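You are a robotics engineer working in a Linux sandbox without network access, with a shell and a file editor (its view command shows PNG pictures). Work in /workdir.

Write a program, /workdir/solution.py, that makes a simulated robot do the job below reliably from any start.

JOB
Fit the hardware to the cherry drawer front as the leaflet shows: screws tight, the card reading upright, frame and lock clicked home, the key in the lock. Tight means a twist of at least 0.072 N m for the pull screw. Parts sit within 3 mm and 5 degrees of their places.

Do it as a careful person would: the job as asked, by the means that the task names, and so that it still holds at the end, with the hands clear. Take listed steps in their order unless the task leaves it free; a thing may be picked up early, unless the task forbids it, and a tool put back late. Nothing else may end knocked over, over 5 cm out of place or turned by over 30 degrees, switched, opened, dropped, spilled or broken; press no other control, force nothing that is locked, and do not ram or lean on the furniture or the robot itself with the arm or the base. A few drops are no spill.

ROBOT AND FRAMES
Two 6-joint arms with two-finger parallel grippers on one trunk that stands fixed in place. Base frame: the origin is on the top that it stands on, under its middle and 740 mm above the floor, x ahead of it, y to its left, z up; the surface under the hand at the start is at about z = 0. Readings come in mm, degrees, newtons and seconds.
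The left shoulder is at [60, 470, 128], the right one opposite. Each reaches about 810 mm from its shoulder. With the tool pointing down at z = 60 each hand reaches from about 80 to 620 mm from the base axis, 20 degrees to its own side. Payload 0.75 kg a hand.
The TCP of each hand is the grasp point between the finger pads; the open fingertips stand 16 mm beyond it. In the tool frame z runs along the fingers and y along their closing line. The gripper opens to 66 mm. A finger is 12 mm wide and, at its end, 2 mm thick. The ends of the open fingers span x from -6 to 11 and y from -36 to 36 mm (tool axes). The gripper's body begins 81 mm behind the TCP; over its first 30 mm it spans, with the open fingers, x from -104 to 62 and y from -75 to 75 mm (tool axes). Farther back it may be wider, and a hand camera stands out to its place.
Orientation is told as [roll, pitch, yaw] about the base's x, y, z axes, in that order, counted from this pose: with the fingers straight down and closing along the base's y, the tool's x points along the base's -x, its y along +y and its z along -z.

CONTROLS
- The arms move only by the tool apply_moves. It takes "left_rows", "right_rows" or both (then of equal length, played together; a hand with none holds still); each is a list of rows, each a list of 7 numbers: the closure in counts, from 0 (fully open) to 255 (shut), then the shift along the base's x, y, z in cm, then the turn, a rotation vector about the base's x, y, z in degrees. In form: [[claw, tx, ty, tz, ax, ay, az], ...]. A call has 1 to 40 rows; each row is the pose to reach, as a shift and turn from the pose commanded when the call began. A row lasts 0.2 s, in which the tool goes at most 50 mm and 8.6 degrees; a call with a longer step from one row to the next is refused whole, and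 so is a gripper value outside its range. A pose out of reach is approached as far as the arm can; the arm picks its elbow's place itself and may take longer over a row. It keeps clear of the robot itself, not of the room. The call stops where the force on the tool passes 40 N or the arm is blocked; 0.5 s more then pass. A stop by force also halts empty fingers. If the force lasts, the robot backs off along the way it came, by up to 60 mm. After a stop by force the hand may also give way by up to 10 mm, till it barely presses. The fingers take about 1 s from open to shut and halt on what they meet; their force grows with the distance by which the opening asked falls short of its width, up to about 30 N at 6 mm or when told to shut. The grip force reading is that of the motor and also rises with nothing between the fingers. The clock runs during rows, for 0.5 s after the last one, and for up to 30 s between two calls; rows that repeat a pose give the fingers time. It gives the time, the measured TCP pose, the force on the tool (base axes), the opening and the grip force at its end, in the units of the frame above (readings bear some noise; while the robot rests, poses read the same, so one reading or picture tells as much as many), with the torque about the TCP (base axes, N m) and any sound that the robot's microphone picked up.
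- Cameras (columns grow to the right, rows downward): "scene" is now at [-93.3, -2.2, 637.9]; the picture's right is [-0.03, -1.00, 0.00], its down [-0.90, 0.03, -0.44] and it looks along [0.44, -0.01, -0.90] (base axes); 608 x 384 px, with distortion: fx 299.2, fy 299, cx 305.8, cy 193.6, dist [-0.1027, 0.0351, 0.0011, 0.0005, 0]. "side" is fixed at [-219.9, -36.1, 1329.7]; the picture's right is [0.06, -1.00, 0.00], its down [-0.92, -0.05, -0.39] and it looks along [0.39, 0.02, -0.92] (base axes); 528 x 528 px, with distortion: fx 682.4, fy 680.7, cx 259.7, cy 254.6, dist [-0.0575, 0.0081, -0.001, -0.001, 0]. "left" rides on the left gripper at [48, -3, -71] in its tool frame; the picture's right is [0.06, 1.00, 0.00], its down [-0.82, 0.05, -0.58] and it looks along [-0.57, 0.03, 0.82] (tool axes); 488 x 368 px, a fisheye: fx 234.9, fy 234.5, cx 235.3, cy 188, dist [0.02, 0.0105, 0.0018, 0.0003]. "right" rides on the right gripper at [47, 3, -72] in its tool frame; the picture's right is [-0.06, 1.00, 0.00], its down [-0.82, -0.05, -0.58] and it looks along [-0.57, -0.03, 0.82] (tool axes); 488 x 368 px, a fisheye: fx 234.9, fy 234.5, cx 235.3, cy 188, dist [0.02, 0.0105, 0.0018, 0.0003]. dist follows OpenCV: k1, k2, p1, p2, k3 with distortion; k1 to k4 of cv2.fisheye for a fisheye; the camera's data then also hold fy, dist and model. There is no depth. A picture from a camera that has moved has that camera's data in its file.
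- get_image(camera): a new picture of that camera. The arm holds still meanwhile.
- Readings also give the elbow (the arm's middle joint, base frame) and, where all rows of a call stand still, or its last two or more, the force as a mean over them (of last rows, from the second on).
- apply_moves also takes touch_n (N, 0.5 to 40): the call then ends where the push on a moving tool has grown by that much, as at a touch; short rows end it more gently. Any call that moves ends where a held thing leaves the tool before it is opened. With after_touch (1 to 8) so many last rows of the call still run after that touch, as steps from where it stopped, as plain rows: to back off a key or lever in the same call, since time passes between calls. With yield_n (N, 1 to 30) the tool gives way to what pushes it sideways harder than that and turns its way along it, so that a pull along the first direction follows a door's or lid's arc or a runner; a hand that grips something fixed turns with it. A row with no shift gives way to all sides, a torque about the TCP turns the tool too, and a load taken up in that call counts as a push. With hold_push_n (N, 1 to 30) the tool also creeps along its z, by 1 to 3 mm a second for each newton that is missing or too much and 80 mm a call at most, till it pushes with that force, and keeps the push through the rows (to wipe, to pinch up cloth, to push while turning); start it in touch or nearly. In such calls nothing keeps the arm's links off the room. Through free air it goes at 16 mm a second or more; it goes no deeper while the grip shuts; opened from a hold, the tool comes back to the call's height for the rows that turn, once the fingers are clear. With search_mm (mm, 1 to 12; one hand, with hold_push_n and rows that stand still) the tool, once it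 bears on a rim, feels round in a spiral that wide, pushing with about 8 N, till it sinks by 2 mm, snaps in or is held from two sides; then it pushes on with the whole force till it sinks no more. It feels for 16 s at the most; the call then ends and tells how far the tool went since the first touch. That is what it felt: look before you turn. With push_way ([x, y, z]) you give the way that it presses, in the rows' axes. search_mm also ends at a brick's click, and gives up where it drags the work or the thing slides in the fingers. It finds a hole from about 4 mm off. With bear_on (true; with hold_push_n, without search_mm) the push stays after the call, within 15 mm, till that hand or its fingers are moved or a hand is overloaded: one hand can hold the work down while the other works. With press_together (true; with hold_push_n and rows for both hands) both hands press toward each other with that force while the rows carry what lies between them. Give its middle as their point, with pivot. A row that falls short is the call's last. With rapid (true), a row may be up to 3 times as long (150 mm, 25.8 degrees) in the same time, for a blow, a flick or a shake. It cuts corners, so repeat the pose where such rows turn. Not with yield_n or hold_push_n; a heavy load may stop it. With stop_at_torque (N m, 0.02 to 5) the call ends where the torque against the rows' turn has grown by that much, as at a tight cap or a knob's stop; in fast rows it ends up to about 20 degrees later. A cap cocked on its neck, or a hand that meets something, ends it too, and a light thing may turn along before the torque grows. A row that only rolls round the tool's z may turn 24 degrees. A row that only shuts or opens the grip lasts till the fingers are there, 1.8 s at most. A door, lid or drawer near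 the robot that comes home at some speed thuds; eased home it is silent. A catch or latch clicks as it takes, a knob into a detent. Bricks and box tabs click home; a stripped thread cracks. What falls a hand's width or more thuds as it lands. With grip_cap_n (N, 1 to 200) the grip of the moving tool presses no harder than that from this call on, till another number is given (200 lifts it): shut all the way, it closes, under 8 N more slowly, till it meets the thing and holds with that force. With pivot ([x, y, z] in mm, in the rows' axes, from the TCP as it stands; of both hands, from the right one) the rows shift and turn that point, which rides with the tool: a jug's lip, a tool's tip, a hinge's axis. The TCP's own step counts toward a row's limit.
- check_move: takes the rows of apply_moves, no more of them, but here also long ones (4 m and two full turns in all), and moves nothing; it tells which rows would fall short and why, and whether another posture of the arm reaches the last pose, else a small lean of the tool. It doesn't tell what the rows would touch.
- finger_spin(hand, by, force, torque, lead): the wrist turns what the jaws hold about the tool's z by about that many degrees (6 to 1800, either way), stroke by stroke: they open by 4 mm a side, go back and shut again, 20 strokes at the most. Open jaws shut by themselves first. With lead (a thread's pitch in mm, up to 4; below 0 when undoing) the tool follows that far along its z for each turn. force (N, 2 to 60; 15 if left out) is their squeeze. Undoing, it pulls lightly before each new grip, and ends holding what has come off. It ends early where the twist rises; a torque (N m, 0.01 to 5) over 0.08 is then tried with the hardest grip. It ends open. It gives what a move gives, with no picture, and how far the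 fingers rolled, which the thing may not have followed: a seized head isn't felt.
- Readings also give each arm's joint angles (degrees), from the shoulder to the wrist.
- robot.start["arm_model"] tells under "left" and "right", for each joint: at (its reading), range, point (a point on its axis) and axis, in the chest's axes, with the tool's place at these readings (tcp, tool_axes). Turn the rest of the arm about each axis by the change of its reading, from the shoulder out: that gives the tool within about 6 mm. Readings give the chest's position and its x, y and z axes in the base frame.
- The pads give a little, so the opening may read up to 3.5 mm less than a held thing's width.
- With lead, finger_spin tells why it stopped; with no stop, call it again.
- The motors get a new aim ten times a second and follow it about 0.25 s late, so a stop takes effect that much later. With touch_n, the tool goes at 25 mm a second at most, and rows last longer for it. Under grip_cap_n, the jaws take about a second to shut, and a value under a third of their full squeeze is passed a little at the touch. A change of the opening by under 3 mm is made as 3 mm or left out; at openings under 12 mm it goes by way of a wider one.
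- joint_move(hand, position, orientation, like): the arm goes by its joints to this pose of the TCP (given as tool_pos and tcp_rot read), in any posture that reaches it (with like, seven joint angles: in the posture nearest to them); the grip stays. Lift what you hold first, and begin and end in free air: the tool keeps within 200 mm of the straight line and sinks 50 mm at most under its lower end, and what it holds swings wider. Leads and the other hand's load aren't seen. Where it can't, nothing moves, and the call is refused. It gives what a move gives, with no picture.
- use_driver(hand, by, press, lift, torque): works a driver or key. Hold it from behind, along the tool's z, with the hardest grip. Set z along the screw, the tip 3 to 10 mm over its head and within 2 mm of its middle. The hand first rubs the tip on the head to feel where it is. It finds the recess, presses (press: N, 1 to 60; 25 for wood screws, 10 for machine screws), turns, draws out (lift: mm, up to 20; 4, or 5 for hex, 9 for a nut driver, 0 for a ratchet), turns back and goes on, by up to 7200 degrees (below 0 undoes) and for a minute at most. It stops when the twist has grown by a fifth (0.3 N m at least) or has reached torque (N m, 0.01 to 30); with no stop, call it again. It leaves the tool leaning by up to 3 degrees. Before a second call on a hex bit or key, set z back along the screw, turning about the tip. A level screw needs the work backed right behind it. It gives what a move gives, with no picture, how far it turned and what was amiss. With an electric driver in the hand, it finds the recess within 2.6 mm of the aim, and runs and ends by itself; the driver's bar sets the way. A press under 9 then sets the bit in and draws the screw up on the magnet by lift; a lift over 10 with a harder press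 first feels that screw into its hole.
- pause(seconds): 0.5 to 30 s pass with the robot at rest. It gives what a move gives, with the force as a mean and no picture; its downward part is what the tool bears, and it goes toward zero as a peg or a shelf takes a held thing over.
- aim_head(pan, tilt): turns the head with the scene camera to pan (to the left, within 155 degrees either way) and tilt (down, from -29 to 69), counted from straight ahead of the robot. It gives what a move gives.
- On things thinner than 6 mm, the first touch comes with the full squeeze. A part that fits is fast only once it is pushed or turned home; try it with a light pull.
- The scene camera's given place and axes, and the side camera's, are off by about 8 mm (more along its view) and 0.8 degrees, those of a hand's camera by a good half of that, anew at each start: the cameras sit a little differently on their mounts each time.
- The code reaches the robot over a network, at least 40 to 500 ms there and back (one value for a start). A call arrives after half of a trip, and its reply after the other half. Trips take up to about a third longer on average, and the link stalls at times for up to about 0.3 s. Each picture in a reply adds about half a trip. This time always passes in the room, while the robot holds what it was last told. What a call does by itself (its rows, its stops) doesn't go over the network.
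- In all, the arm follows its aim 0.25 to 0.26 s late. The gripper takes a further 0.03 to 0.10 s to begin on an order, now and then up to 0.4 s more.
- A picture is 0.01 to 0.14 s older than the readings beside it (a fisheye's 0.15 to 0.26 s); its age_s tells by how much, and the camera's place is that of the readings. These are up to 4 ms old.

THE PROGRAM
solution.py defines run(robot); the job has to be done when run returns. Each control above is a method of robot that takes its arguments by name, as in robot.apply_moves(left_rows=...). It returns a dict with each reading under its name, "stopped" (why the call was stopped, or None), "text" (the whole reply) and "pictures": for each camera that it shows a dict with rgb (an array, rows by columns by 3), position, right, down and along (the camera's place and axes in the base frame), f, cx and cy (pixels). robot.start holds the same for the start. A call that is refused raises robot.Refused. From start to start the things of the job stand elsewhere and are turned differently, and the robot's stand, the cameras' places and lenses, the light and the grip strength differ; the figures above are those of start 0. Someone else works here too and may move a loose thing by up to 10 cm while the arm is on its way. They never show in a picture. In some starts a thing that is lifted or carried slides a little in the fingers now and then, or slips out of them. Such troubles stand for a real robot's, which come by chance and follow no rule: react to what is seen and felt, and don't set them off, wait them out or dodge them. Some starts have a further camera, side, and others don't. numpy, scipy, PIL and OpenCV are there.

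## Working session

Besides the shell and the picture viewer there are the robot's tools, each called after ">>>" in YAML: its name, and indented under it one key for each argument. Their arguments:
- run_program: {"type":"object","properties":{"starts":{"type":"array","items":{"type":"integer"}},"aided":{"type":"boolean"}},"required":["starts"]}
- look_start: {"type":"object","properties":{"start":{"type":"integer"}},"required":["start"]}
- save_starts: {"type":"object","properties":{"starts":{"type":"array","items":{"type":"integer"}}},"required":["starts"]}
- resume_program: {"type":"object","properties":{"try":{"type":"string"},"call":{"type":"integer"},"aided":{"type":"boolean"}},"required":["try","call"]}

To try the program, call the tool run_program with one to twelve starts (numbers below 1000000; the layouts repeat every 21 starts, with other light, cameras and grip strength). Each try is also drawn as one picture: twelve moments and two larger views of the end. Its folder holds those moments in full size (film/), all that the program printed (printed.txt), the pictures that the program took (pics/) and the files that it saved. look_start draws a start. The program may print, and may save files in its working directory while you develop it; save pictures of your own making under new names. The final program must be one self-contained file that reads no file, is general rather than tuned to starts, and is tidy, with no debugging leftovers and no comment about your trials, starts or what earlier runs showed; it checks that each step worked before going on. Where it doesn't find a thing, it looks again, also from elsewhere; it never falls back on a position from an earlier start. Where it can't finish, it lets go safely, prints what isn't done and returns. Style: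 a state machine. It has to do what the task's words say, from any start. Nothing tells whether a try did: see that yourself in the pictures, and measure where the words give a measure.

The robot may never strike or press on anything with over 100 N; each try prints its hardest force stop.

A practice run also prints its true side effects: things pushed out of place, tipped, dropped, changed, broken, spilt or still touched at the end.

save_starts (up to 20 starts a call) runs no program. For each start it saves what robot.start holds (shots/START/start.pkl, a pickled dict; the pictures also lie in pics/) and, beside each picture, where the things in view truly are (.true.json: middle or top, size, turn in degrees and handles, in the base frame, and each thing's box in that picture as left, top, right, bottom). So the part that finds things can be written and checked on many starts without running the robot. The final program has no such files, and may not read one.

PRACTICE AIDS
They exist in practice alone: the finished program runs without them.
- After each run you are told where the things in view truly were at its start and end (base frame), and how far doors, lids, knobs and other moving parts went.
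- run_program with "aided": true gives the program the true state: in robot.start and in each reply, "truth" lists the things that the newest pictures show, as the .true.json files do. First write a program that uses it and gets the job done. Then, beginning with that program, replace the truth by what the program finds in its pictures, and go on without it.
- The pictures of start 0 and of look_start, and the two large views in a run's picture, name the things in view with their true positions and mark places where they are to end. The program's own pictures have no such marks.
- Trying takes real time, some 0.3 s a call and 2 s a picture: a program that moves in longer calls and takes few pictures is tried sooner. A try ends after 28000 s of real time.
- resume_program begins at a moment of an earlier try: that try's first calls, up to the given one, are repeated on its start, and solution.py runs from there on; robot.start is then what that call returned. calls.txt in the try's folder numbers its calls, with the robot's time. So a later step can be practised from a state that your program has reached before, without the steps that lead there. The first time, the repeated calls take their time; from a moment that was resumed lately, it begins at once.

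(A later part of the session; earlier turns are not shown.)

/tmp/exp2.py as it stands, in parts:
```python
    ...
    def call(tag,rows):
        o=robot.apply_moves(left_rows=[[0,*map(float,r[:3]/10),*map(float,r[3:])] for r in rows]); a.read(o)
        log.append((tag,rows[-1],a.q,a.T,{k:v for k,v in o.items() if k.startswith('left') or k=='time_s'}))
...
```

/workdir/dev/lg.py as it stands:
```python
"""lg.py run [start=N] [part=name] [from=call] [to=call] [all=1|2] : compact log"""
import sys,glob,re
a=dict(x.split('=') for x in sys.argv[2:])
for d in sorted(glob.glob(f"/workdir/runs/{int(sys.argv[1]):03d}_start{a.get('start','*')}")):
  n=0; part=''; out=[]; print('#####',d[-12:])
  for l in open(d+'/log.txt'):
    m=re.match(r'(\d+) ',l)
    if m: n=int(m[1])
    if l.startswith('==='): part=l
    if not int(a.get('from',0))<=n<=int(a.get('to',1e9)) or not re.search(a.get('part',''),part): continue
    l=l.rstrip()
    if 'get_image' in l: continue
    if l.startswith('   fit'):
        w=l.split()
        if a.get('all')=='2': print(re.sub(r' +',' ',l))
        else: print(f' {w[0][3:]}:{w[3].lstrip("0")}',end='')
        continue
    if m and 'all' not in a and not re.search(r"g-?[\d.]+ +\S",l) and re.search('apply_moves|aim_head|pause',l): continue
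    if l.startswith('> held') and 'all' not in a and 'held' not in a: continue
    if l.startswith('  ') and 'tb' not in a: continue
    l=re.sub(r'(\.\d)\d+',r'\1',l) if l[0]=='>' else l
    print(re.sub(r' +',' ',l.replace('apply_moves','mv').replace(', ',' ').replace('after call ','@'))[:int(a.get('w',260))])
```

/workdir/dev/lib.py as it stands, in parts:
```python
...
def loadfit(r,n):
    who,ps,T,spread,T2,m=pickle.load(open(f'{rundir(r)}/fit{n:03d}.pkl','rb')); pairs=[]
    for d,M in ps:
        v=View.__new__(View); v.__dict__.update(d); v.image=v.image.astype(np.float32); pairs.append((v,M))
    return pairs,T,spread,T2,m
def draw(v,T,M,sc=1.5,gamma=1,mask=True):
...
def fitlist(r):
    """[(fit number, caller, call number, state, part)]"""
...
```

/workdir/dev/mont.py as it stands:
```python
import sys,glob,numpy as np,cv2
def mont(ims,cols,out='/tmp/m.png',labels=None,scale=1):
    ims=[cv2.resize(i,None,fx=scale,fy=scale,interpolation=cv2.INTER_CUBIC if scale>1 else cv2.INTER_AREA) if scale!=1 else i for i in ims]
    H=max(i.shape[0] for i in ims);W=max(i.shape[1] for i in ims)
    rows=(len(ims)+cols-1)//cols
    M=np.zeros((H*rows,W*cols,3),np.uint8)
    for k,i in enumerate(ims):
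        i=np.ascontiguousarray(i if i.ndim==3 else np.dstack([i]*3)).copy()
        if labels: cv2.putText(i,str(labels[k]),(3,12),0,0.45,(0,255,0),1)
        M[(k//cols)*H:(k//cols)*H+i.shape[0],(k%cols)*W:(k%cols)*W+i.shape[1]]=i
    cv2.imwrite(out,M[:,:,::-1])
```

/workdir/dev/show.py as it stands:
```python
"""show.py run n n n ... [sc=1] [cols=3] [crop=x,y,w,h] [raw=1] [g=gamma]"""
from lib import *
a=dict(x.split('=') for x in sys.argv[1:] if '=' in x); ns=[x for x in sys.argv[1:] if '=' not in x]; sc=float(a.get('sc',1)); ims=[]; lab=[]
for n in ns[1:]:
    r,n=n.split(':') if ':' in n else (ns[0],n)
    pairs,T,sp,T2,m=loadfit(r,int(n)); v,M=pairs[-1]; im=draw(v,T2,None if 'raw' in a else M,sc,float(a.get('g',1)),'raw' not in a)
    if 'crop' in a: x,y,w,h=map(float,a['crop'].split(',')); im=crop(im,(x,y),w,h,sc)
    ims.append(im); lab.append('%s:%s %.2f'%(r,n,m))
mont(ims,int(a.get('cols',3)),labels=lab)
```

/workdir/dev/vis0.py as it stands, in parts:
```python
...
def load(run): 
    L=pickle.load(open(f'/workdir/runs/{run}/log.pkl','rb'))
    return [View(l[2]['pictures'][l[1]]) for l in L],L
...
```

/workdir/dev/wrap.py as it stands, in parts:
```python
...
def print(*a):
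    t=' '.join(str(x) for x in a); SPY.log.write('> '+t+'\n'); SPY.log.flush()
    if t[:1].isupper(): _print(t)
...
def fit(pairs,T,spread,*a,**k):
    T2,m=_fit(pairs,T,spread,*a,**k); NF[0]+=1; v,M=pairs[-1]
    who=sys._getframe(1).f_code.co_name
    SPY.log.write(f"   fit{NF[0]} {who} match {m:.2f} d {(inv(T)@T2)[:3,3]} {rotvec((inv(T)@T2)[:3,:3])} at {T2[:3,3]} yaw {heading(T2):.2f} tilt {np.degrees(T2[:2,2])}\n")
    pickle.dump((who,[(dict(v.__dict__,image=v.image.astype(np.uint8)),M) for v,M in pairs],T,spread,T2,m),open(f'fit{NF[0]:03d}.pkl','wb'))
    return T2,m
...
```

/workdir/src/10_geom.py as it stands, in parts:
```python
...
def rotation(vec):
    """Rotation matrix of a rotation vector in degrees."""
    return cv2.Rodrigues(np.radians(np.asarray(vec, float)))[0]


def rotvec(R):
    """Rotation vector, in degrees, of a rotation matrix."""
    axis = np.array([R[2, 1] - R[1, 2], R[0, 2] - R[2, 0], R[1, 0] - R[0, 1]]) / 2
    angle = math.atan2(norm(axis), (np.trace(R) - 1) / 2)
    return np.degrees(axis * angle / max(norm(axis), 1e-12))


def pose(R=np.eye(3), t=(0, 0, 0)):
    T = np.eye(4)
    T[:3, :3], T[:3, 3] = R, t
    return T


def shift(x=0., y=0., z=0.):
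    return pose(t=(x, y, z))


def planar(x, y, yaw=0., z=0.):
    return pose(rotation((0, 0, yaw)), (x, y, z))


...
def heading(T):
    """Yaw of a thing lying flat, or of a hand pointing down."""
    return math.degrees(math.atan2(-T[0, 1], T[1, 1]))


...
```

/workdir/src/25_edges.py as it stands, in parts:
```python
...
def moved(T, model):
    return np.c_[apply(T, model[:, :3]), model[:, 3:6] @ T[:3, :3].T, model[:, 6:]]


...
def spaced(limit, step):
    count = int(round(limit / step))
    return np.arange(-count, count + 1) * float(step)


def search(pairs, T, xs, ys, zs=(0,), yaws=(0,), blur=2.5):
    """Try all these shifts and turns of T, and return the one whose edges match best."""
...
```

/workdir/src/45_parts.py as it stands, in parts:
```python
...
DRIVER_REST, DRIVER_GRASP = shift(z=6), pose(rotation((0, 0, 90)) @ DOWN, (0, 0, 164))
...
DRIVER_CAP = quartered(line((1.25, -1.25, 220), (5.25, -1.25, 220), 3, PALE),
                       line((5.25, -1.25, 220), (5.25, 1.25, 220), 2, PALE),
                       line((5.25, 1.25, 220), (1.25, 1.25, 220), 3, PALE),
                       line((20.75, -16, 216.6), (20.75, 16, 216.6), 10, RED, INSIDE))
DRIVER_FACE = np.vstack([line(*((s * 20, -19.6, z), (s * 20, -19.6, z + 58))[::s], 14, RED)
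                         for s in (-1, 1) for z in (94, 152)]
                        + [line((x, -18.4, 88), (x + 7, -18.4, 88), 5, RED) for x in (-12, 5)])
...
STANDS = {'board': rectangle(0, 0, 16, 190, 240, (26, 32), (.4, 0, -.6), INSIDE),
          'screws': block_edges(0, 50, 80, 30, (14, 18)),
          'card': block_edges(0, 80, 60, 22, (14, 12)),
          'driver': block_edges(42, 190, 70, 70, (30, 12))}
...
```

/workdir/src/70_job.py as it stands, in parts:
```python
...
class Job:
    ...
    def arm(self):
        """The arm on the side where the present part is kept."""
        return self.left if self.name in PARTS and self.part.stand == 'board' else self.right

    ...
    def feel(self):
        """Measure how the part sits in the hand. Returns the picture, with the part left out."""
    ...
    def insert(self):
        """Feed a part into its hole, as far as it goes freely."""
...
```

View /tmp/m.png

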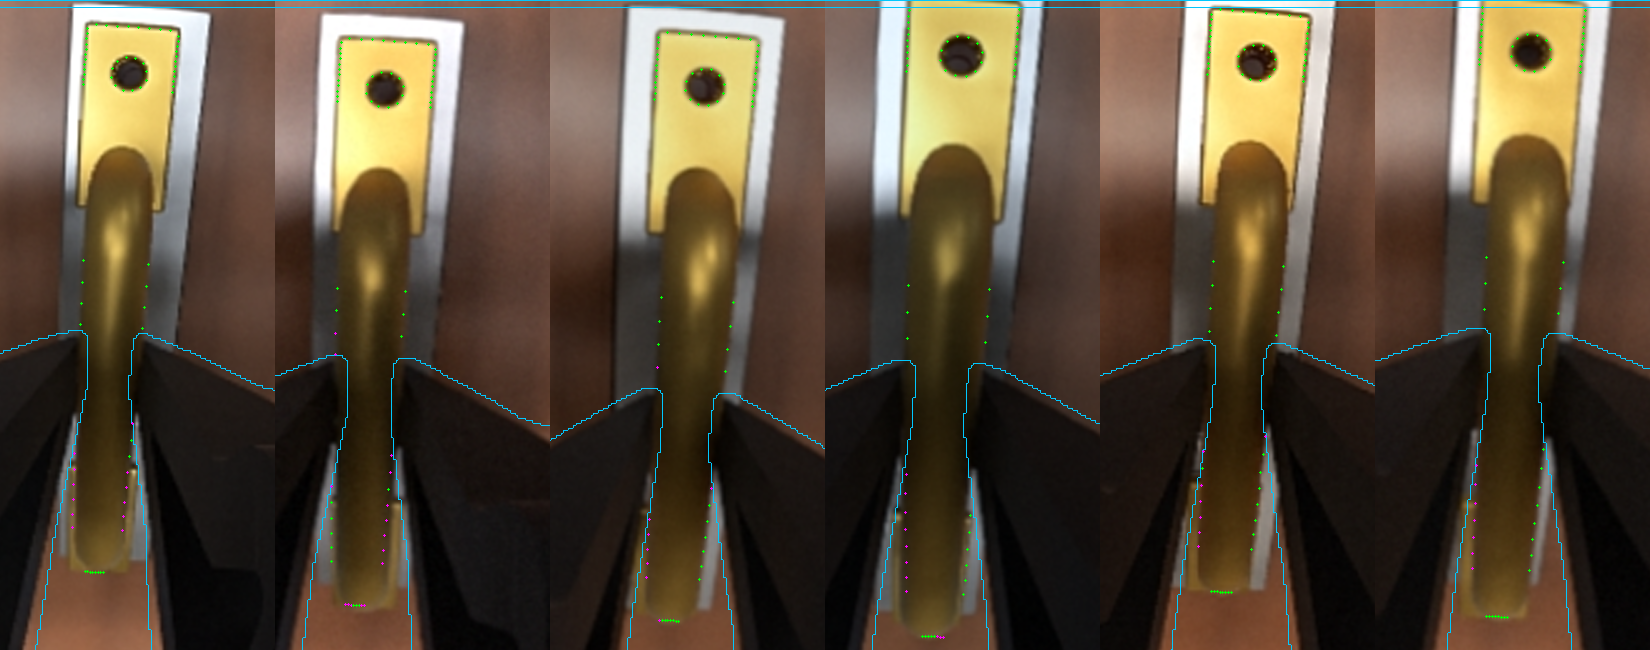

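```bash
cd /workdir && python3 dev/lg.py 53 start=15 part=tightening all=2 w=230 tb=1| head -70; python3 dev/lg.py 53 start=1 part=tightening all=2 w=330 | head -20
```

```text
##### /053_start15
=== fetch_driver tightening @218 t=345.6
219 354.4 mv [] r [433.1 -322.4 289.3] [-0.2 -1.7 3.6] F[-10.1 -4.4 -7.6] w65.8 g0.1
220 357.3 mv [] r [445.2 -361.1 290.0] [-0.1 0.1 -21.2] F[5.1 0.9 4.9] w65.8 g0.1
 fit148 locate match 0.75 d [ 1.41 -10.46 1.13] [-2.97 -0.32 8.94] at [ 418.41 -336.08 1.13] yaw -108.06 tilt [ 2.86 -0.84]
222 360.1 mv [] r [432.4 -339.7 255.6] [-0.2 3.2 -18.2] F[11.9 3.0 7.6] w65.8 g0.0
 fit149 fetch_driver match 0.81 d [-0.19 -0.11 -1.5 ] [-0.16 0.17 -0.41] at [ 418.84 -338.15 5.58] yaw -110.48 tilt [ 2.95 -1.05]
224 362.9 mv [] r [430.4 -342.2 205.5] [-0.2 3.7 -20.7] F[9.4 3.2 1.5] w65.8 g0.0
225 364.9 mv [] r [430.8 -342.1 211.3] [-0.2 3.6 -20.6] F[1.9 0.3 1.1] w65.8 g0.1
226 366.8 mv [] r [430.8 -342.0 211.3] [-0.1 3.6 -20.6] F[2.8 0.3 2.1] w65.8 g0.0
227 368.7 mv [] r [430.8 -342.0 210.0] [-0.1 3.5 -20.6] F[3.2 1.5 1.6] w65.8 g0.0
 fit150 fetch_driver match 0.75 d [-0.33 -0.59 1.19] [ 0.04 0.21 -1.81] at [ 420.58 -340.59 6.64] yaw -112.28 tilt [ 2.84 -1.23]
229 371.3 mv [] r [429.5 -345.1 168.7] [-0.2 2.9 -22.4] F[5.2 0.8 1.9] w65.8 g0.1
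230 373.0 mv [] r [429.0 -343.2 168.9] [-0.2 2.9 -22.4] F[0.8 1.1 -1.6] w65.8 g0.0
231 374.4 mv [('grip_cap_n' 200)] r [428.1 -343.1 169.1] [-0.3 3.1 -22.5] F[0.4 0.5 -0.2] w42.6 g32.6
 fit151 feel_driver match 0.15 d [-1. 0.1 0. ] [ 0.01 0.16 -0.11] at [ 421.04 -339.7 6.64] yaw -112.40 tilt [ 2.77 -1.37]
> driver [ -0.9 1.2 162.6]
 fit152 locate match 0.85 d [ 0.19 1.36 -4.53] [ 0.01 0.02 -2.35] at [ 425.54 -332.31 -3.71] yaw -110.41 tilt [ 2.85 -0.85]
233 377.2 mv [] r [431.3 -345.6 250.9] [-0.1 3.1 -22.3] F[-4.1 -1.2 -6.2] w42.6 g32.5
=== aim_bit tightening @233 t=377.2
234 383.0 mv [] r [223.2 -45.5 254.3] [3.7 -2.9 86.2] F[0.9 1.4 -1.9] w42.6 g32.7
 fit153 feel_driver match 0.29 d [-0.42 0.14 0.2 ] [0.06 0.08 1.26] at [211.65 -35.4 92.57] yaw -2.44 tilt [ 4.07 -3.24]
> driver [ -1.1 1.7 162.4]
 fit154 locate match 0.93 d [ 3.05 2.18 -11.86] [-0.22 0.19 -0.35] at [254.66 -0.68 4.87] yaw -1.99 tilt [ 4.31 -2.94]
236 385.4 mv [] r [208.4 -44.7 211.3] [4.2 -2.1 86.8] F[-3.9 -10.1 -12.2] w42.6 g32.6
 fit155 feel_driver match 0.21 d [-1.46 0.1 -0.09] [-0.32 0.47 0.38] at [194.15 -36.88 49.37] yaw -2.69 tilt [ 5.06 -2.07]
> driver [ -1.0 2.7 162.7]
EXC Traceback (most recent call last):
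 File "solution.py" line 1344 in run
 try: _run(robot)
 ~~~~^^^^^^^
 File "solution.py" line 1360 in _run
 j=Job(SPY); exec(PATCH); j.run()
 ~~~~~^^
 File "solution.py" line 1285 in run
 state = self.step(state)
 File "solution.py" line 1334 in _st
 try: return _step(j,state)
 ~~~~~^^^^^^^^^
 File "solution.py" line 1288 in step
 return getattr(self state)()
 ~~~~~~~~~~~~~~~~~~~~^^
 File "solution.py" line 1227 in aim_bit
 self.gauge(self.watch(28) self.watch(-28))
 ~~~~~~~~~~^^^^
 File "solution.py" line 970 in watch
 arm.go(*[shift(y=70 z=70) @ goal] * (norm(arm.miss(goal)) > 250) goal)
 ~~~~~~~~~~~~~~~~~~~~~~~~~~~^~~~~~~~~~~~~~~~~~~~~~~~~~~~~~
TypeError: can't multiply sequence by non-int of type 'numpy.bool'
##### s/053_start1
=== fetch_driver tightening @174 t=283.3
175 285.8 mv [] r [299.2 -70.3 273.5] [3.7 -10.4 175.9] F[13.3 18.9 9.3] w65.9 g0.0 ['right hand out of reach approached as far as the arm can: row 8 (row 8: joint 5 at its end (1 is at the shoulder); short by 8.0 mm and 0.0 degrees)']
176 287.9 mv [] r [302.8 -80.8 273.9] [3.8 -10.8 167.6] F[6.0 7.6 3.2] w65.9 g0.1
 fit124 locate match 0.25 d [-0.02 1.03 -0.04] [-0.03 0.06 1.09] at [ 354.28 -275.76 -0.04] yaw -95.91 tilt [ 0.02 -0.06]
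> TROUBLE fetch_driver tightening the driver is not where it was
 fit125 _st match 0.84 d [-4.71 -6.57 -0.85] [ 0.12 -0.55 0.31] at [240.32 -19.18 0.6 ] yaw -4.00 tilt [0.93 1.82]
> truth []
real 398 s
```

```bash
cd /workdir && cat dev/lay.py | head -40; python3 - <<'E'
import json,glob
for s in range(20):
    f=sorted(glob.glob(f'/workdir/shots/{s}/pics/*.true.json')); th={}
    for g in f:
        for t in json.load(open(g))['things']: th[t['name']]=t
    print(s,*[f"{k.split()[-1]}{th[k]['centre'][:2]} {th[k]['yaw']:.0f}".replace('.0','') for k in('cherry drawer front','hardware board','screw block','label card','electric cross screwdriver','cross screwdriver') if k in th])
E
```

```text
import json,glob,numpy as np,cv2,sys
sys.path.insert(0,'/workdir/dev')
from mont import mont
def things(s):
    T={}
    for f in glob.glob(f'/workdir/shots/{s}/pics/*.true.json'):
        for t in json.load(open(f))['things']:
            T.setdefault(t['name']+(str(t['centre']) if t['name']=='pull screw' else ''),t)
    return T
def R2(a): a=np.radians(a); return np.array([[np.cos(a),-np.sin(a)],[np.sin(a),np.cos(a)]])
def box(c,w,h,yaw): return np.array([[-w,-h],[w,-h],[w,h],[-w,h]])/2@R2(yaw).T+np.array(c[:2])
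def layout(s):
    T=things(s); o={}
    for k,n in(('front','cherry drawer front'),('board','hardware board'),('sb','screw block'),('card','label card'),('drv','electric cross screwdriver'),('man','cross screwdriver')):
        if n in T: o[k]=np.array([*T[n]['centre'][:2],T[n]['yaw']])
    return o
if __name__=='__main__':
    ims=[]
    for s in range(20):
        o=layout(s); k=.32; im=np.full((225,300,3),40,np.uint8)
        px=lambda P:np.round(np.c_[150-np.atleast_2d(P)[:,1]*k,215-np.atleast_2d(P)[:,0]*k]).astype(np.int32)
        def poly(P,c): cv2.fillPoly(im,[px(P)],c)
        poly(box(o['front'],340,144,o['front'][2]),(200,110,70))
        if 'board' in o: poly(box(o['board'],190,240,o['board'][2]),(120,110,100))
        if 'sb' in o: poly(box(o['sb'],50,80,o['sb'][2]),(200,180,100))
        if 'card' in o: poly(box(o['card'],80,60,o['card'][2]),(255,255,255))
        if 'drv' in o:
            poly(box(o['drv'][:2]+R2(o['drv'][2])@[42,0],190,70,o['drv'][2]),(230,200,150)); poly(box(o['drv'],42,42,o['drv'][2]),(255,0,0))
        f=o['front']; P=np.array([[60,-34],[-60,-34],[115,32],[0,-34]])@R2(f[2]).T+f[:2]
        for p in px(P[:3]): cv2.circle(im,tuple(map(int,p)),2,(0,0,0),-1)
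        cv2.circle(im,tuple(map(int,px([0,0])[0])),int(60*k),(150,150,150),-1)
        cv2.circle(im,tuple(map(int,px([60,470])[0])),int(570*k),(0,255,0),1); cv2.circle(im,tuple(map(int,px([60,-470])[0])),int(520*k),(0,200,255),1)
        print(s,f,'screwsR',np.linalg.norm(P[:2]-[60,-470],axis=1).round(),'lockL/plateL',np.linalg.norm(P[2:]-[60,470],axis=1).round(),'sb',o.get('sb'))
        ims.append(im)
    mont(ims,5,labels=range(20))
0 front[232, -15] -83 board[413, 290] -88 block[253, -253] -78 card[183, -358] -52 screwdriver[382, -285] -99 screwdriver[370, -367] -99
1 front[230, -6] -100 board[428, 298] -87 block[213, -255] -101 card[285, -395] -99 screwdriver[377, -309] -89
2 front[312, -54] -99 board[374, 264] -97 block[350, -304] -106 card[138, -329] -53 screwdriver[520, -276] -116 screwdriver[485, -351] -116
3 front[288, -52] -87 board[224, 248] -82 block[363, -298] -79 card[312, -425] -101 screwdriver[467, -298] -80 screwdriver[483, -380] -80
4 front[262, -42] -92 board[319, 292] -58 block[264, -266] -99 card[188, -380] -74 screwdriver[497, -235] -123 screwdriver[452, -305] -123
5 front[316, -47] -112 board[338, 270] -92 block[283, -300] -96 card[176, -336] -55 screwdriver[444, -309] -94
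6 front[234, -79] -91 board[355, 265] -79 card[273, -427] -120 screwdriver[415, -219] -61 screwdriver[456, -291] -61
7 front[266, -68] -78 board[384, 276] -116 block[219, -305] -102 card[212, -414] -97 screwdriver[401, -335] -84
8 front[236, -57] -114 board[272, 297] -62 block[161, -299] -93 card[263, -351] -91 screwdriver[447, -277] -84 screwdriver[457, -360] -84
9 front[319, 46] -87 block[143, -178] -113 card[283, -262] -115 screwdriver[395, -218] -80 screwdriver[411, -300] -80
10 front[231, -35] -91 board[377, 254] -86 block[248, -272] -61 card[228, -431] -90 screwdriver[396, -262] -87 screwdriver[401, -345] -87
11 front[279, -53] -101 board[283, 251] -87 block[319, -281] -99 card[267, -390] -66 screwdriver[483, -265] -86 screwdriver[490, -348] -86
12 front[239, -56] -85 board[220, 245] -94 card[293, -418] -56 screwdriver[418, -221] -60 screwdriver[461, -293] -60
13 front[312, -45] -84 board[295, 295] -67 block[178, -294] -64 card[229, -419] -67 screwdriver[388, -331] -87
14 front[282, -64] -76 board[345, 297] -73 block[318, -303] -75 card[196, -357] -91 screwdriver[484, -274] -56
15 front[318, -34] -101 board[313, 284] -82 block[255, -269] -101 card[176, -376] -67 screwdriver[430, -343] -107
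16 front[245, -76] -92 board[323, 247] -90 block[209, -301] -101 card[278, -397] -105 screwdriver[382, -324] -96 screwdriver[374, -407] -96
17 front[252, -66] -87 board[363, 255] -103 block[219, -308] -100 card[330, -353] -84 screwdriver[503, -301] -125 screwdriver[457, -370] -125
18 front[308, -65] -88 board[350, 292] -71 block[207, -297] -107 card[361, -311] -60 screwdriver[469, -310] -78
19 front[272, -46] -90 board[297, 271] -71 card[248, -431] -87 screwdriver[485, -255] -72 screwdriver[512, -334] -72
```

```bash
cd /workdir && for s in 15 1 4; do echo == $s; grep -E "=== (take|carry|check)|fit[0-9]+ locate" runs/053_start$s/log.txt | awk '/screw|tight/{p=1} p' | sed -E 's/ +/ /g; s/ d \[.*at / at /; s/ locate match//' | awk '/===/{print; c=0; next} {c++; if(c<=3) print}' | cut -c1-110 | head -30; done; python3 dev/show.py 53.15 148 149 150 151 153 154 sc=1.25
```

```text
== 15
=== take near screw after call 111 t=198.8
 fit55 0.88 at [ 242.79 -261.7 0.27] yaw -104.65 tilt [ 4.14 -2.13]
 fit57 0.88 at [ 245.78 -264.88 0.25] yaw -105.13 tilt [ 4.31 -2.29]
 fit59 0.84 at [ 248.98 -266.3 0.86] yaw -105.61 tilt [ 4.43 -1.56]
=== carry near screw after call 127 t=220.7
 fit66 0.82 at [263.95 -14.38 -0.17] yaw -4.72 tilt [ 4.65 -1.78]
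 fit69 0.96 at [272.55 -14.75 0.09] yaw -4.88 tilt [ 4.82 -1.67]
 fit72 0.96 at [274.77 -13.89 1.29] yaw -4.95 tilt [ 4.69 -1.84]
=== check near screw after call 169 t=277.4
 fit104 0.97 at [273.73 -13.4 1.72] yaw -4.80 tilt [ 4.7 -1.99]
=== take far screw after call 171 t=279.2
 fit106 0.84 at [ 246.48 -257.4 4.46] yaw -104.87 tilt [ 3.18 -3.87]
 fit108 0.87 at [ 249.08 -260.06 4.29] yaw -105.30 tilt [ 3.34 -3.62]
 fit110 0.84 at [ 251.57 -262.23 4.22] yaw -105.68 tilt [ 3.16 -3.38]
=== carry far screw after call 188 t=303.0
 fit117 0.96 at [265.9 1.19 16.62] yaw -3.28 tilt [ 4.03 -3.28]
 fit120 0.97 at [267.98 -0.3 15.56] yaw -3.67 tilt [ 4.01 -3.17]
 fit123 0.97 at [269.19 -0.66 16.05] yaw -3.77 tilt [ 3.93 -3.15]
=== check far screw after call 216 t=343.9
 fit146 0.97 at [267.45 -0.81 15.85] yaw -3.66 tilt [ 4.12 -3.15]
 fit148 0.75 at [ 418.41 -336.08 1.13] yaw -108.06 tilt [ 2.86 -0.84]
 fit152 0.85 at [ 425.54 -332.31 -3.71] yaw -110.41 tilt [ 2.85 -0.85]
== 1
=== take near screw after call 93 t=170.7
 fit49 0.82 at [ 217.01 -267.51 -2.2 ] yaw -99.92 tilt [0.57 2.98]
 fit51 0.80 at [ 216.76 -265.18 -2.76] yaw -99.87 tilt [0.9 3.35]
 fit53 0.85 at [ 217.04 -263.87 -2.66] yaw -99.97 tilt [1.8 3.54]
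=== carry near screw after call 110 t=195.0
 fit60 0.98 at [258.57 -15.2 -2.59] yaw -4.60 tilt [0.78 3.38]
 fit63 0.96 at [260.07 -13.41 -2.71] yaw -4.89 tilt [0.57 3.34]
 fit66 0.95 at [260.03 -12.63 -2.51] yaw -4.85 tilt [0.56 3.22]
=== check near screw after call 135 t=227.6
 fit89 0.96 at [259.22 -13.25 -2.76] yaw -4.75 tilt [0.69 3.46]
=== take far screw after call 137 t=229.3
 fit91 0.95 at [ 212.39 -267.28 -1.17] yaw -98.20 tilt [2.46 3.46]
 fit93 0.89 at [ 212.93 -265.25 -1.27] yaw -98.14 tilt [2.3 3.75]
 fit95 0.88 at [ 213.65 -264.47 -1.05] yaw -98.15 tilt [2.39 4.21]
=== carry far screw after call 154 t=253.3
 fit102 0.97 at [245.34 -13.72 2.17] yaw -3.91 tilt [1.52 1.9 ]
 fit105 0.96 at [246.07 -11.6 1.63] yaw -3.86 tilt [1.53 1.8 ]
 fit108 0.96 at [246.18 -11.55 1.19] yaw -3.89 tilt [1.52 1.92]
=== check far screw after call 172 t=281.6
 fit122 0.96 at [245.52 -12.96 1.12] yaw -4.31 tilt [1.49 1.9 ]
 fit124 0.25 at [ 354.28 -275.76 -0.04] yaw -95.91 tilt [ 0.02 -0.06]
== 4
=== take near screw after call 107 t=222.5
 fit53 0.81 at [ 260.39 -272.33 -2.89] yaw -96.06 tilt [2.41 1.56]
 fit55 0.89 at [ 262.77 -271.11 -2.45] yaw -96.24 tilt [2.71 1.71]
 fit57 0.86 at [ 263.92 -271.82 -2.41] yaw -96.51 tilt [3.16 2.45]
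=== carry near screw after call 124 t=250.9
 fit64 0.95 at [265.3 -24.72 -6. ] yaw 1.24 tilt [2.53 3.85]
 fit67 1.00 at [265.81 -20.27 -5.54] yaw 1.27 tilt [2.71 3.49]
 fit70 0.97 at [267.28 -20.82 -5.76] yaw 1.04 tilt [2.66 3.71]
=== check near screw after call 154 t=300.9
 fit93 0.94 at [265.43 -21.48 -5.7 ] yaw 1.20 tilt [2.97 3.9 ]
=== take far screw after call 156 t=303.4
 fit95 0.84 at [ 258.37 -272.64 0.39] yaw -94.51 tilt [2.36 0.04]
 fit97 0.85 at [ 260.94 -271.94 0.23] yaw -94.54 tilt [2.56 0.36]
 fit99 0.83 at [ 262.21 -272.08 0.45] yaw -94.78 tilt [2.65 0.58]
=== carry far screw after call 172 t=329.7
 fit106 0.99 at [251.96 -23.49 9.73] yaw 2.54 tilt [3.9 0.41]
 fit109 0.97 at [254.47 -20.08 8.74] yaw 2.04 tilt [ 3.73 -0.15]
 fit112 0.99 at [255.26 -20.79 7.78] yaw 1.96 tilt [ 3.59 -0.05]
=== check far screw after call 194 t=370.9
 fit129 0.96 at [254.17 -21.5 7.96] yaw 1.58 tilt [ 3.75 -0.21]
 fit131 0.00 at [ 495.34 -180.89 0. ] yaw -131.00 tilt [0. 0.]
```

View /tmp/m.png

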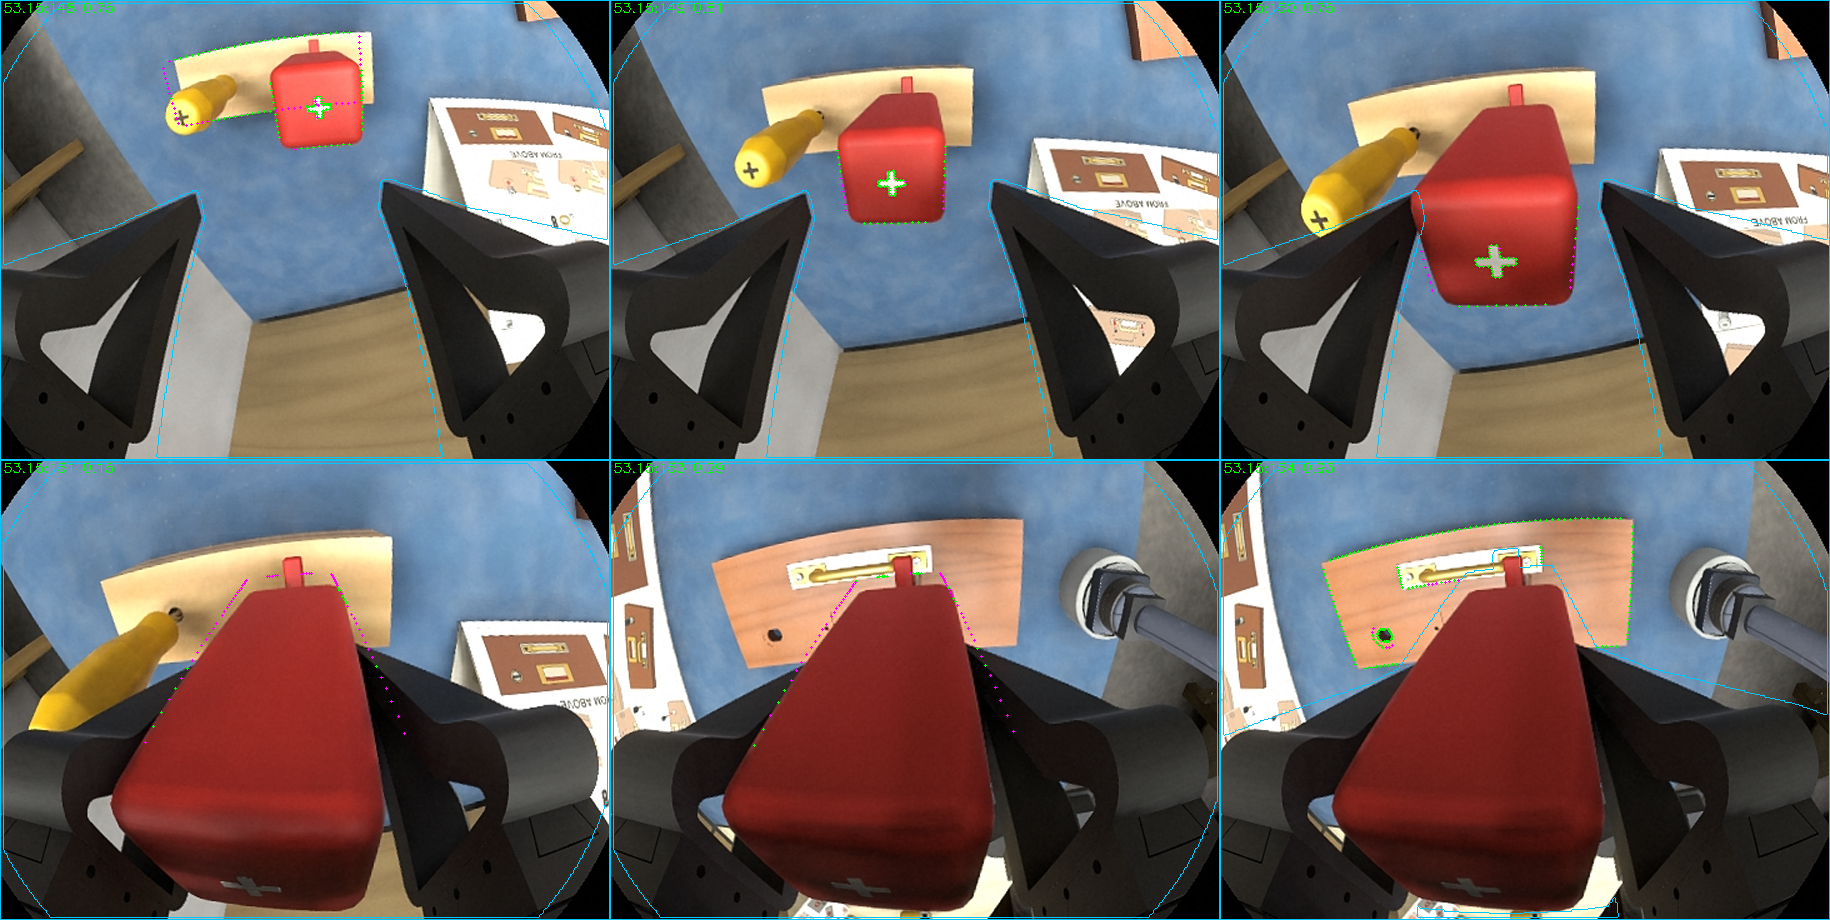

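```bash
cd /workdir
grep -h -E "out of reach|would meet|stopp|left the tool" runs/053_start*/log.txt runs/048_start*/log.txt | sed -E 's/F\[[^]]*\]//' | cut -c1-250 | head -20; python3 - <<'E'
import pickle
s=pickle.load(open('/workdir/shots/0/start.pkl','rb'))
print({k:v for k,v in s['arm_model']['right'].items()})
E
cat > /tmp/a.py <<'E'
import sys; sys.path.insert(0,'/workdir/dev')
from lib import *
pairs,T0,sp,T2,m=loadfit('53.15',148); v=pairs[0][0]
T=planar(428,-340,-117)
B=STANDS['driver']; C=moved(DRIVER_REST,DRIVER_CAP)
t=time.time()
T=search([(v,B)],T,spaced(45,3),spaced(45,3),yaws=spaced(14,2))
T,m=fit([(v,B)],T,(20,20,12,1,1,4),(7,5,3,2,1.5)); print(T[:3,3],heading(T),np.degrees(T[:2,2]),m)
x,y=(inv(T)@search([(v,C)],T,spaced(24,1),spaced(24,1),blur=1.2))[:2,3]; print(x,y)
T=T@shift(z=70)@pose(rotation(np.degrees((-y/156,x/156,0))))@shift(z=-70)
T,m=fit([(v,np.vstack([B,C]))],T,(20,20,12,3,3,4),(7,5,3,2,1.5)); print(T[:3,3],heading(T),np.degrees(T[:2,2]),m,time.time()-t)
ims=[draw(v,T,np.vstack([B,C]),1.25)]
for f in(149,150):
    v=loadfit('53.15',f)[0][0][0]
    T,m=fit([(v,np.vstack([B,C]))],T,(4,4,3,.6,.6,1)); print(T[:3,3],heading(T),np.degrees(T[:2,2]),m)
    ims.append(draw(v,T,np.vstack([B,C]),1.25))
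D=T@DRIVER_REST
v=loadfit('53.15',151)[0][0][0]
D2,m=fit([(v,DRIVER_FACE)],D,(2,2,1,1,1,2),(8,5,3,2,1.5)); print((inv(D)@D2)[:3,3],rotvec((inv(D)@D2)[:3,:3]),m)
ims.append(draw(v,D,DRIVER_FACE,1.25));ims.append(draw(v,D2,DRIVER_FACE,1.25))
pairs,_,_,T2,m=loadfit(50,[f for f,w,*_ in fitlist(50)][0]); print(fitlist(50)[:8])
mont(ims,3)
E
python3 /tmp/a.py
```

```text
175 285.8 apply_moves [] r [299.2, -70.3, 273.5] [3.7, -10.4, 175.9]  w65.9 g0.0  ['right hand out of reach, approached as far as the arm can: row 8 (row 8: joint 5 at its end (1 is at the shoulder); short by 8.0 mm and 0.0 degrees)']
197 375.6 apply_moves [] r [316.4, -65.6, 238.4] [3.4, -16.1, -178.1]  w65.9 g0.1  ['right hand out of reach, approached as far as the arm can: row 6 (row 6: joint 5 at its end (1 is at the shoulder); short by 17.0 mm and 0.0 degrees)']
205 305.8 apply_moves [] r [181.7, -356.3, 58.4] [-0.3, -0.5, 126.9]  w55.9 g0.2  ["right hand out of reach, approached as far as the arm can: row 2 (row 2: the arm would meet the robot's body; short by 7.0 mm and 1.0 degrees)"]
206 306.6 apply_moves [] r [181.6, -356.4, 58.3] [-0.3, -0.5, 126.9]  w55.9 g0.1  ["right hand out of reach, approached as far as the arm can: row 1 (row 1: the arm would meet the robot's body; short by 4.0 mm and 0.0 degrees)"]
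207 307.6 apply_moves [] r [181.6, -356.4, 58.2] [-0.3, -0.5, 126.9]  w55.9 g0.0  ["right hand out of reach, approached as far as the arm can: row 2 (row 2: the arm would meet the robot's body; short by 7.0 mm and 0.0 degrees)"]
208 308.6 apply_moves [] r [181.5, -356.5, 58.1] [-0.3, -0.5, 126.9]  w55.9 g0.0  ["right hand out of reach, approached as far as the arm can: row 2 (row 2: the arm would meet the robot's body; short by 8.0 mm and 0.0 degrees)"]
209 309.4 apply_moves [] r [181.5, -356.5, 58.0] [-0.3, -0.5, 126.9]  w55.9 g0.0  ["right hand out of reach, approached as far as the arm can: row 1 (row 1: the arm would meet the robot's body; short by 4.0 mm and 0.0 degrees)"]
210 310.2 apply_moves [] r [181.5, -356.5, 58.0] [-0.3, -0.5, 126.9]  w55.9 g0.0  ["right hand out of reach, approached as far as the arm can: row 1 (row 1: the arm would meet the robot's body; short by 5.0 mm and 0.0 degrees)"]
211 311.0 apply_moves [] r [181.4, -356.6, 57.9] [-0.3, -0.5, 126.9]  w55.9 g0.1  ["right hand out of reach, approached as far as the arm can: row 1 (row 1: the arm would meet the robot's body; short by 4.0 mm and 0.0 degrees)"]
212 311.8 apply_moves [] r [181.6, -357.0, 57.9] [-0.3, -0.5, 126.9]  w55.9 g0.1  ["right hand out of reach, approached as far as the arm can: row 1 (row 1: the arm would meet the robot's body; short by 4.0 mm and 0.0 degrees)"]
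213 312.6 apply_moves [] r [181.5, -357.0, 57.8] [-0.3, -0.5, 126.9]  w55.9 g0.0  ["right hand out of reach, approached as far as the arm can: row 1 (row 1: the arm would meet the robot's body; short by 4.0 mm and 0.0 degrees)"]
214 313.4 apply_moves [] r [181.5, -357.1, 57.8] [-0.2, -0.5, 126.9]  w55.9 g0.0  ["right hand out of reach, approached as far as the arm can: row 1 (row 1: the arm would meet the robot's body; short by 4.0 mm and 0.0 degrees)"]
215 314.1 apply_moves [] r [181.5, -357.1, 57.7] [-0.2, -0.5, 126.9]  w55.9 g0.0  ["right hand out of reach, approached as far as the arm can: row 1 (row 1: the arm would meet the robot's body; short by 5.0 mm and 0.0 degrees)"]
216 314.9 apply_moves [] r [181.4, -357.1, 57.6] [-0.2, -0.5, 126.9]  w55.9 g0.1  ["right hand out of reach, approached as far as the arm can: row 1 (row 1: the arm would meet the robot's body; short by 5.0 mm and 0.0 degrees)"]
289 423.4 apply_moves [] l [257.3, 34.8, 98.6] [-2.7, -0.2, -7.8]  w0.0 g23.2 stopped in row 17 (left hand): the held thing left the tool; the commanded pose is now the measured one ['stopped in row 17 (left hand): the held thing left the tool; the c
    raise Trouble(f'the {self.side} arm was stopped: {self.reply["stopped"]}')
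<run_path>.Trouble: the left arm was stopped: stopped in row 17 (left hand): the held thing left the tool; the commanded pose is now the measured one
363 571.9 apply_moves [] l [371.9, 26.7, 43.7] [-0.1, 1.3, -8.8]  w9.1 g0.0 stopped in row 7 (left hand): the force on the tool passed its limit at 40 N (the readings are from after the stop); the commanded pose is now the measured one ['stops so far
    raise Trouble(f'the {self.side} arm was stopped: {self.reply["stopped"]}')
<run_path>.Trouble: the left arm was stopped: stopped in row 7 (left hand): the force on the tool passed its limit at 40 N (the readings are from after the stop); the commanded pose is now the measured one
{'at': [54.68, 31.7, 0.0, 46.7, 0.02, 102.51, 54.56], 'range': [[-175.0, 175.0], [-104.0, 70.0], [0.0, 0.0], [2.0, 178.0], [-175.0, 175.0], [-105.0, 126.0], [-175.0, 175.0]], 'point': [[60.0, -470.0, -48.0], [60.0, -470.0, 0.0], [60.0, -470.0, 0.0], [180.4, -300.1, 224.0], [293.7, -140.2, 264.2], [350.4, -60.3, 284.3], [349.4, -61.6, 179.6]], 'axis': [[0.0, 0.0, 1.0], [-0.8159, 0.5782, 0.0], [0.0, 0.0, 0.0], [-0.8159, 0.5782, 0.0], [0.5664, 0.7992, 0.2011], [-0.8159, 0.5781, 0.0004], [-0.0094, -0.0126, -0.9999]], 'slides': [False, False, False, False, False, False, False], 'tcp': [348.5, -62.8, 84.6], 'tool_axes': [[-1.0, -0.0013, 0.0087], [-0.0014, 0.9999, -0.0126], [-0.0086, -0.0126, -0.9999]]}
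[ 425.14 -325.31    0.57] -108.06243344120882 [ 0.28 -0.36] 0.7619047619047619
11.000000000000028 7.000000000000114
[ 423.27 -321.43    2.22] -107.96459542034451 [ 1.56 -4.62] 0.821917808219178 0.18016982078552246
[ 423.06 -324.22    0.48] -108.67068955877178 [ 1.76 -4.55] 0.773972602739726
[ 424.23 -328.18    0.4 ] -109.43256452388553 [ 1.32 -3.14] 0.4246575342465753
[-1.41  1.63  0.01] [0.51 0.52 0.07] 0.30303030303030304
[(1, 'locate', 202, 'fetch', 'card'), (2, '_fetch', 202, 'fetch', 'card'), (3, 'locate', 204, 'fetch', 'card'), (4, '_fetch', 204, 'fetch', 'card'), (5, 'locate', 207, 'fetch', 'card'), (6, '_fetch', 210, 'fetch', 'card'), (7, '_fetch', 212, 'fetch', 'card'), (8, '_fetch', 215, 'fetch', 'card')]
```

View /tmp/m.png

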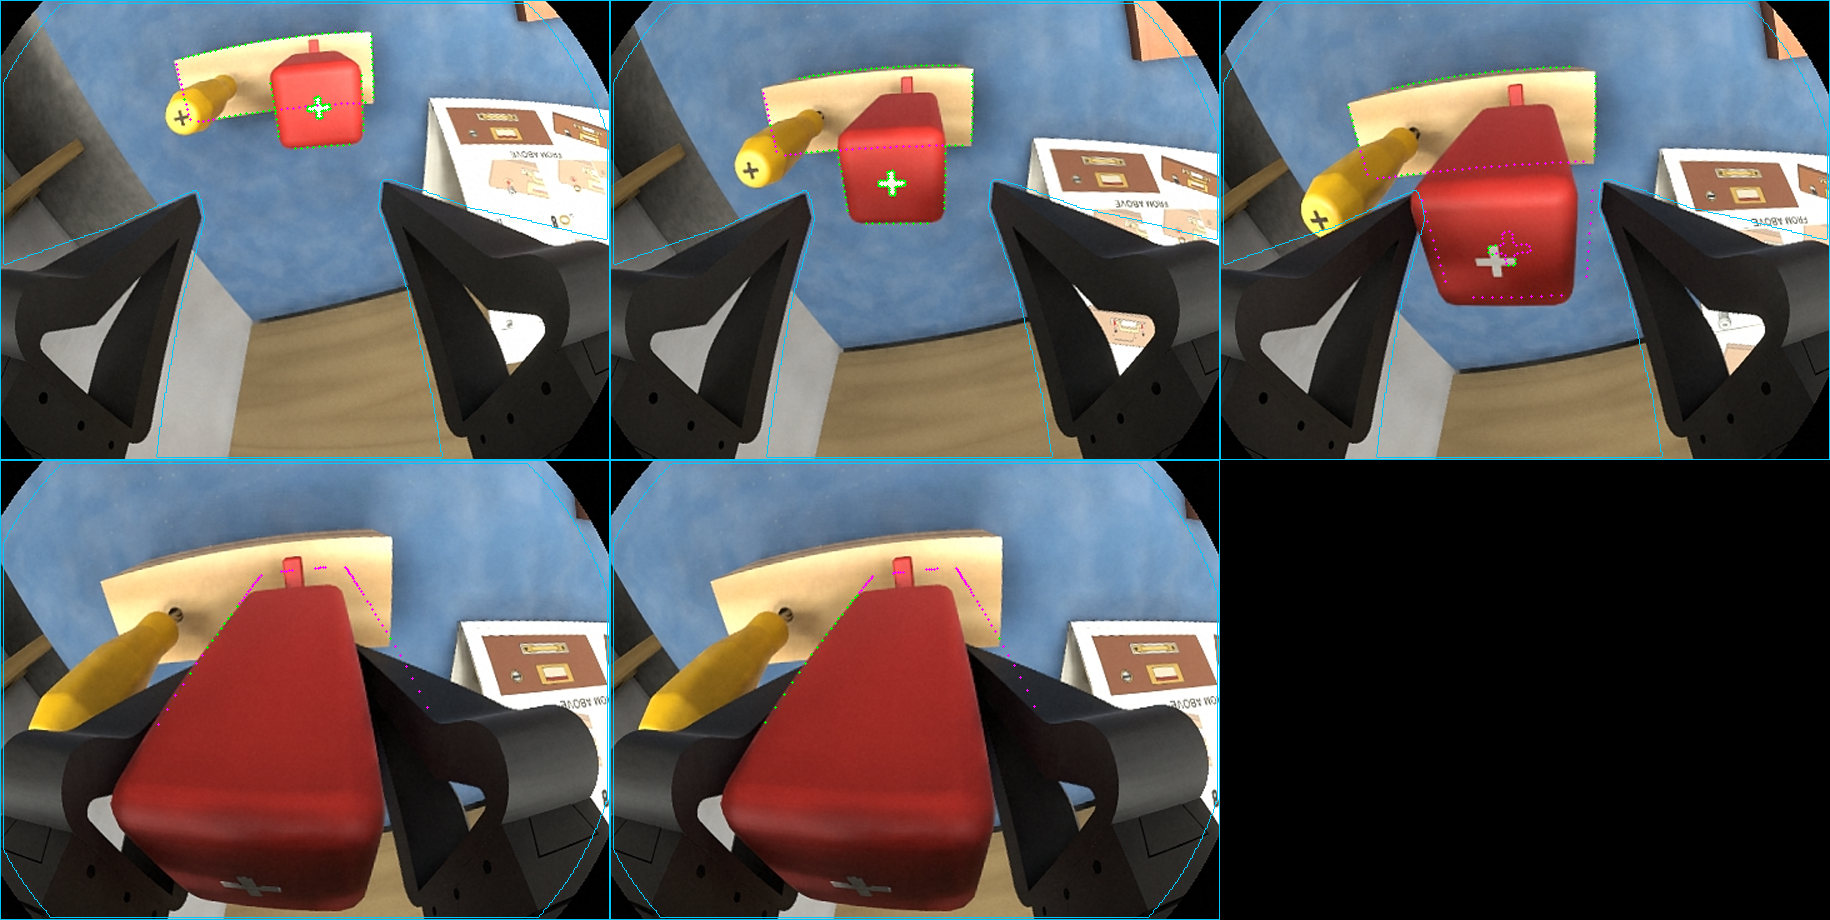

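```bash
cd /workdir && cat > /tmp/a.py <<'E'
import sys; sys.path.insert(0,'/workdir/dev')
from lib import *
B=STANDS['driver']; C=moved(DRIVER_REST,DRIVER_CAP)
T=pose(rotation((4.55,1.76,0))@rotation((0,0,-108.67)),(423.06,-324.22,.48))
v=loadfit('53.15',150)[0][0][0]; M=np.vstack([B,C])
T=search([(v,M)],T,spaced(9,1),spaced(9,1),blur=2)
T,m=fit([(v,M)],T,(4,4,3,.6,.6,1)); print(T[:3,3],heading(T),np.degrees(T[:2,2]),m)
ims=[draw(v,T,M,1.25)]
D=search([(v,DRIVER_CAP)],T@DRIVER_REST,spaced(4,1),spaced(4,1),yaws=spaced(12,2),blur=1.5)
D,m=fit([(v,DRIVER_CAP)],D,(3,3,1,.3,.3,2)); print((inv(T@DRIVER_REST)@D)[:3,3],rotvec((inv(T)@D)[:3,:3]),m)
v=loadfit('53.15',151)[0][0][0]; pairs=[(v,DRIVER_FACE)]
D1=search(pairs,D,spaced(8,1),spaced(8,1),blur=2); print((inv(D)@D1)[:3,3])
D2,m=fit(pairs,D1,(2,2,1,1,1,2)); print((inv(D)@D2)[:3,3],rotvec((inv(D)@D2)[:3,:3]),m)
ims.append(draw(v,D2,DRIVER_FACE,1.25))
for f,w,*_ in fitlist(52)[:0]: print(f,w)
print([(f,w) for f,w,*_ in fitlist(51)][:10])
print([(f,w) for f,w,*_ in fitlist(50)][8:20])
v=loadfit(50,9)[0][0][0]; ims.append(draw(v,loadfit(50,9)[3],loadfit(50,9)[0][0][1],1.25))
mont(ims,3)
E
python3 /tmp/a.py
```

```text
[ 424.52 -327.48    1.26] -109.34724578293587 [ 1.74 -4.51] 0.7972027972027972
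[-0.93  0.56 -0.25] [ 0.09  0.25 -0.38] 1.0
[4. 4. 0.]
[1.95 2.82 0.01] [-0.08  0.66 -0.76] 0.696969696969697
[(1, '_peek3'), (2, '_peek3'), (3, '_peek3')]
[(9, 'locate'), (10, '_tipview'), (11, 'locate'), (12, '_tipview'), (13, 'locate'), (14, '_tipview'), (15, 'locate')]
```

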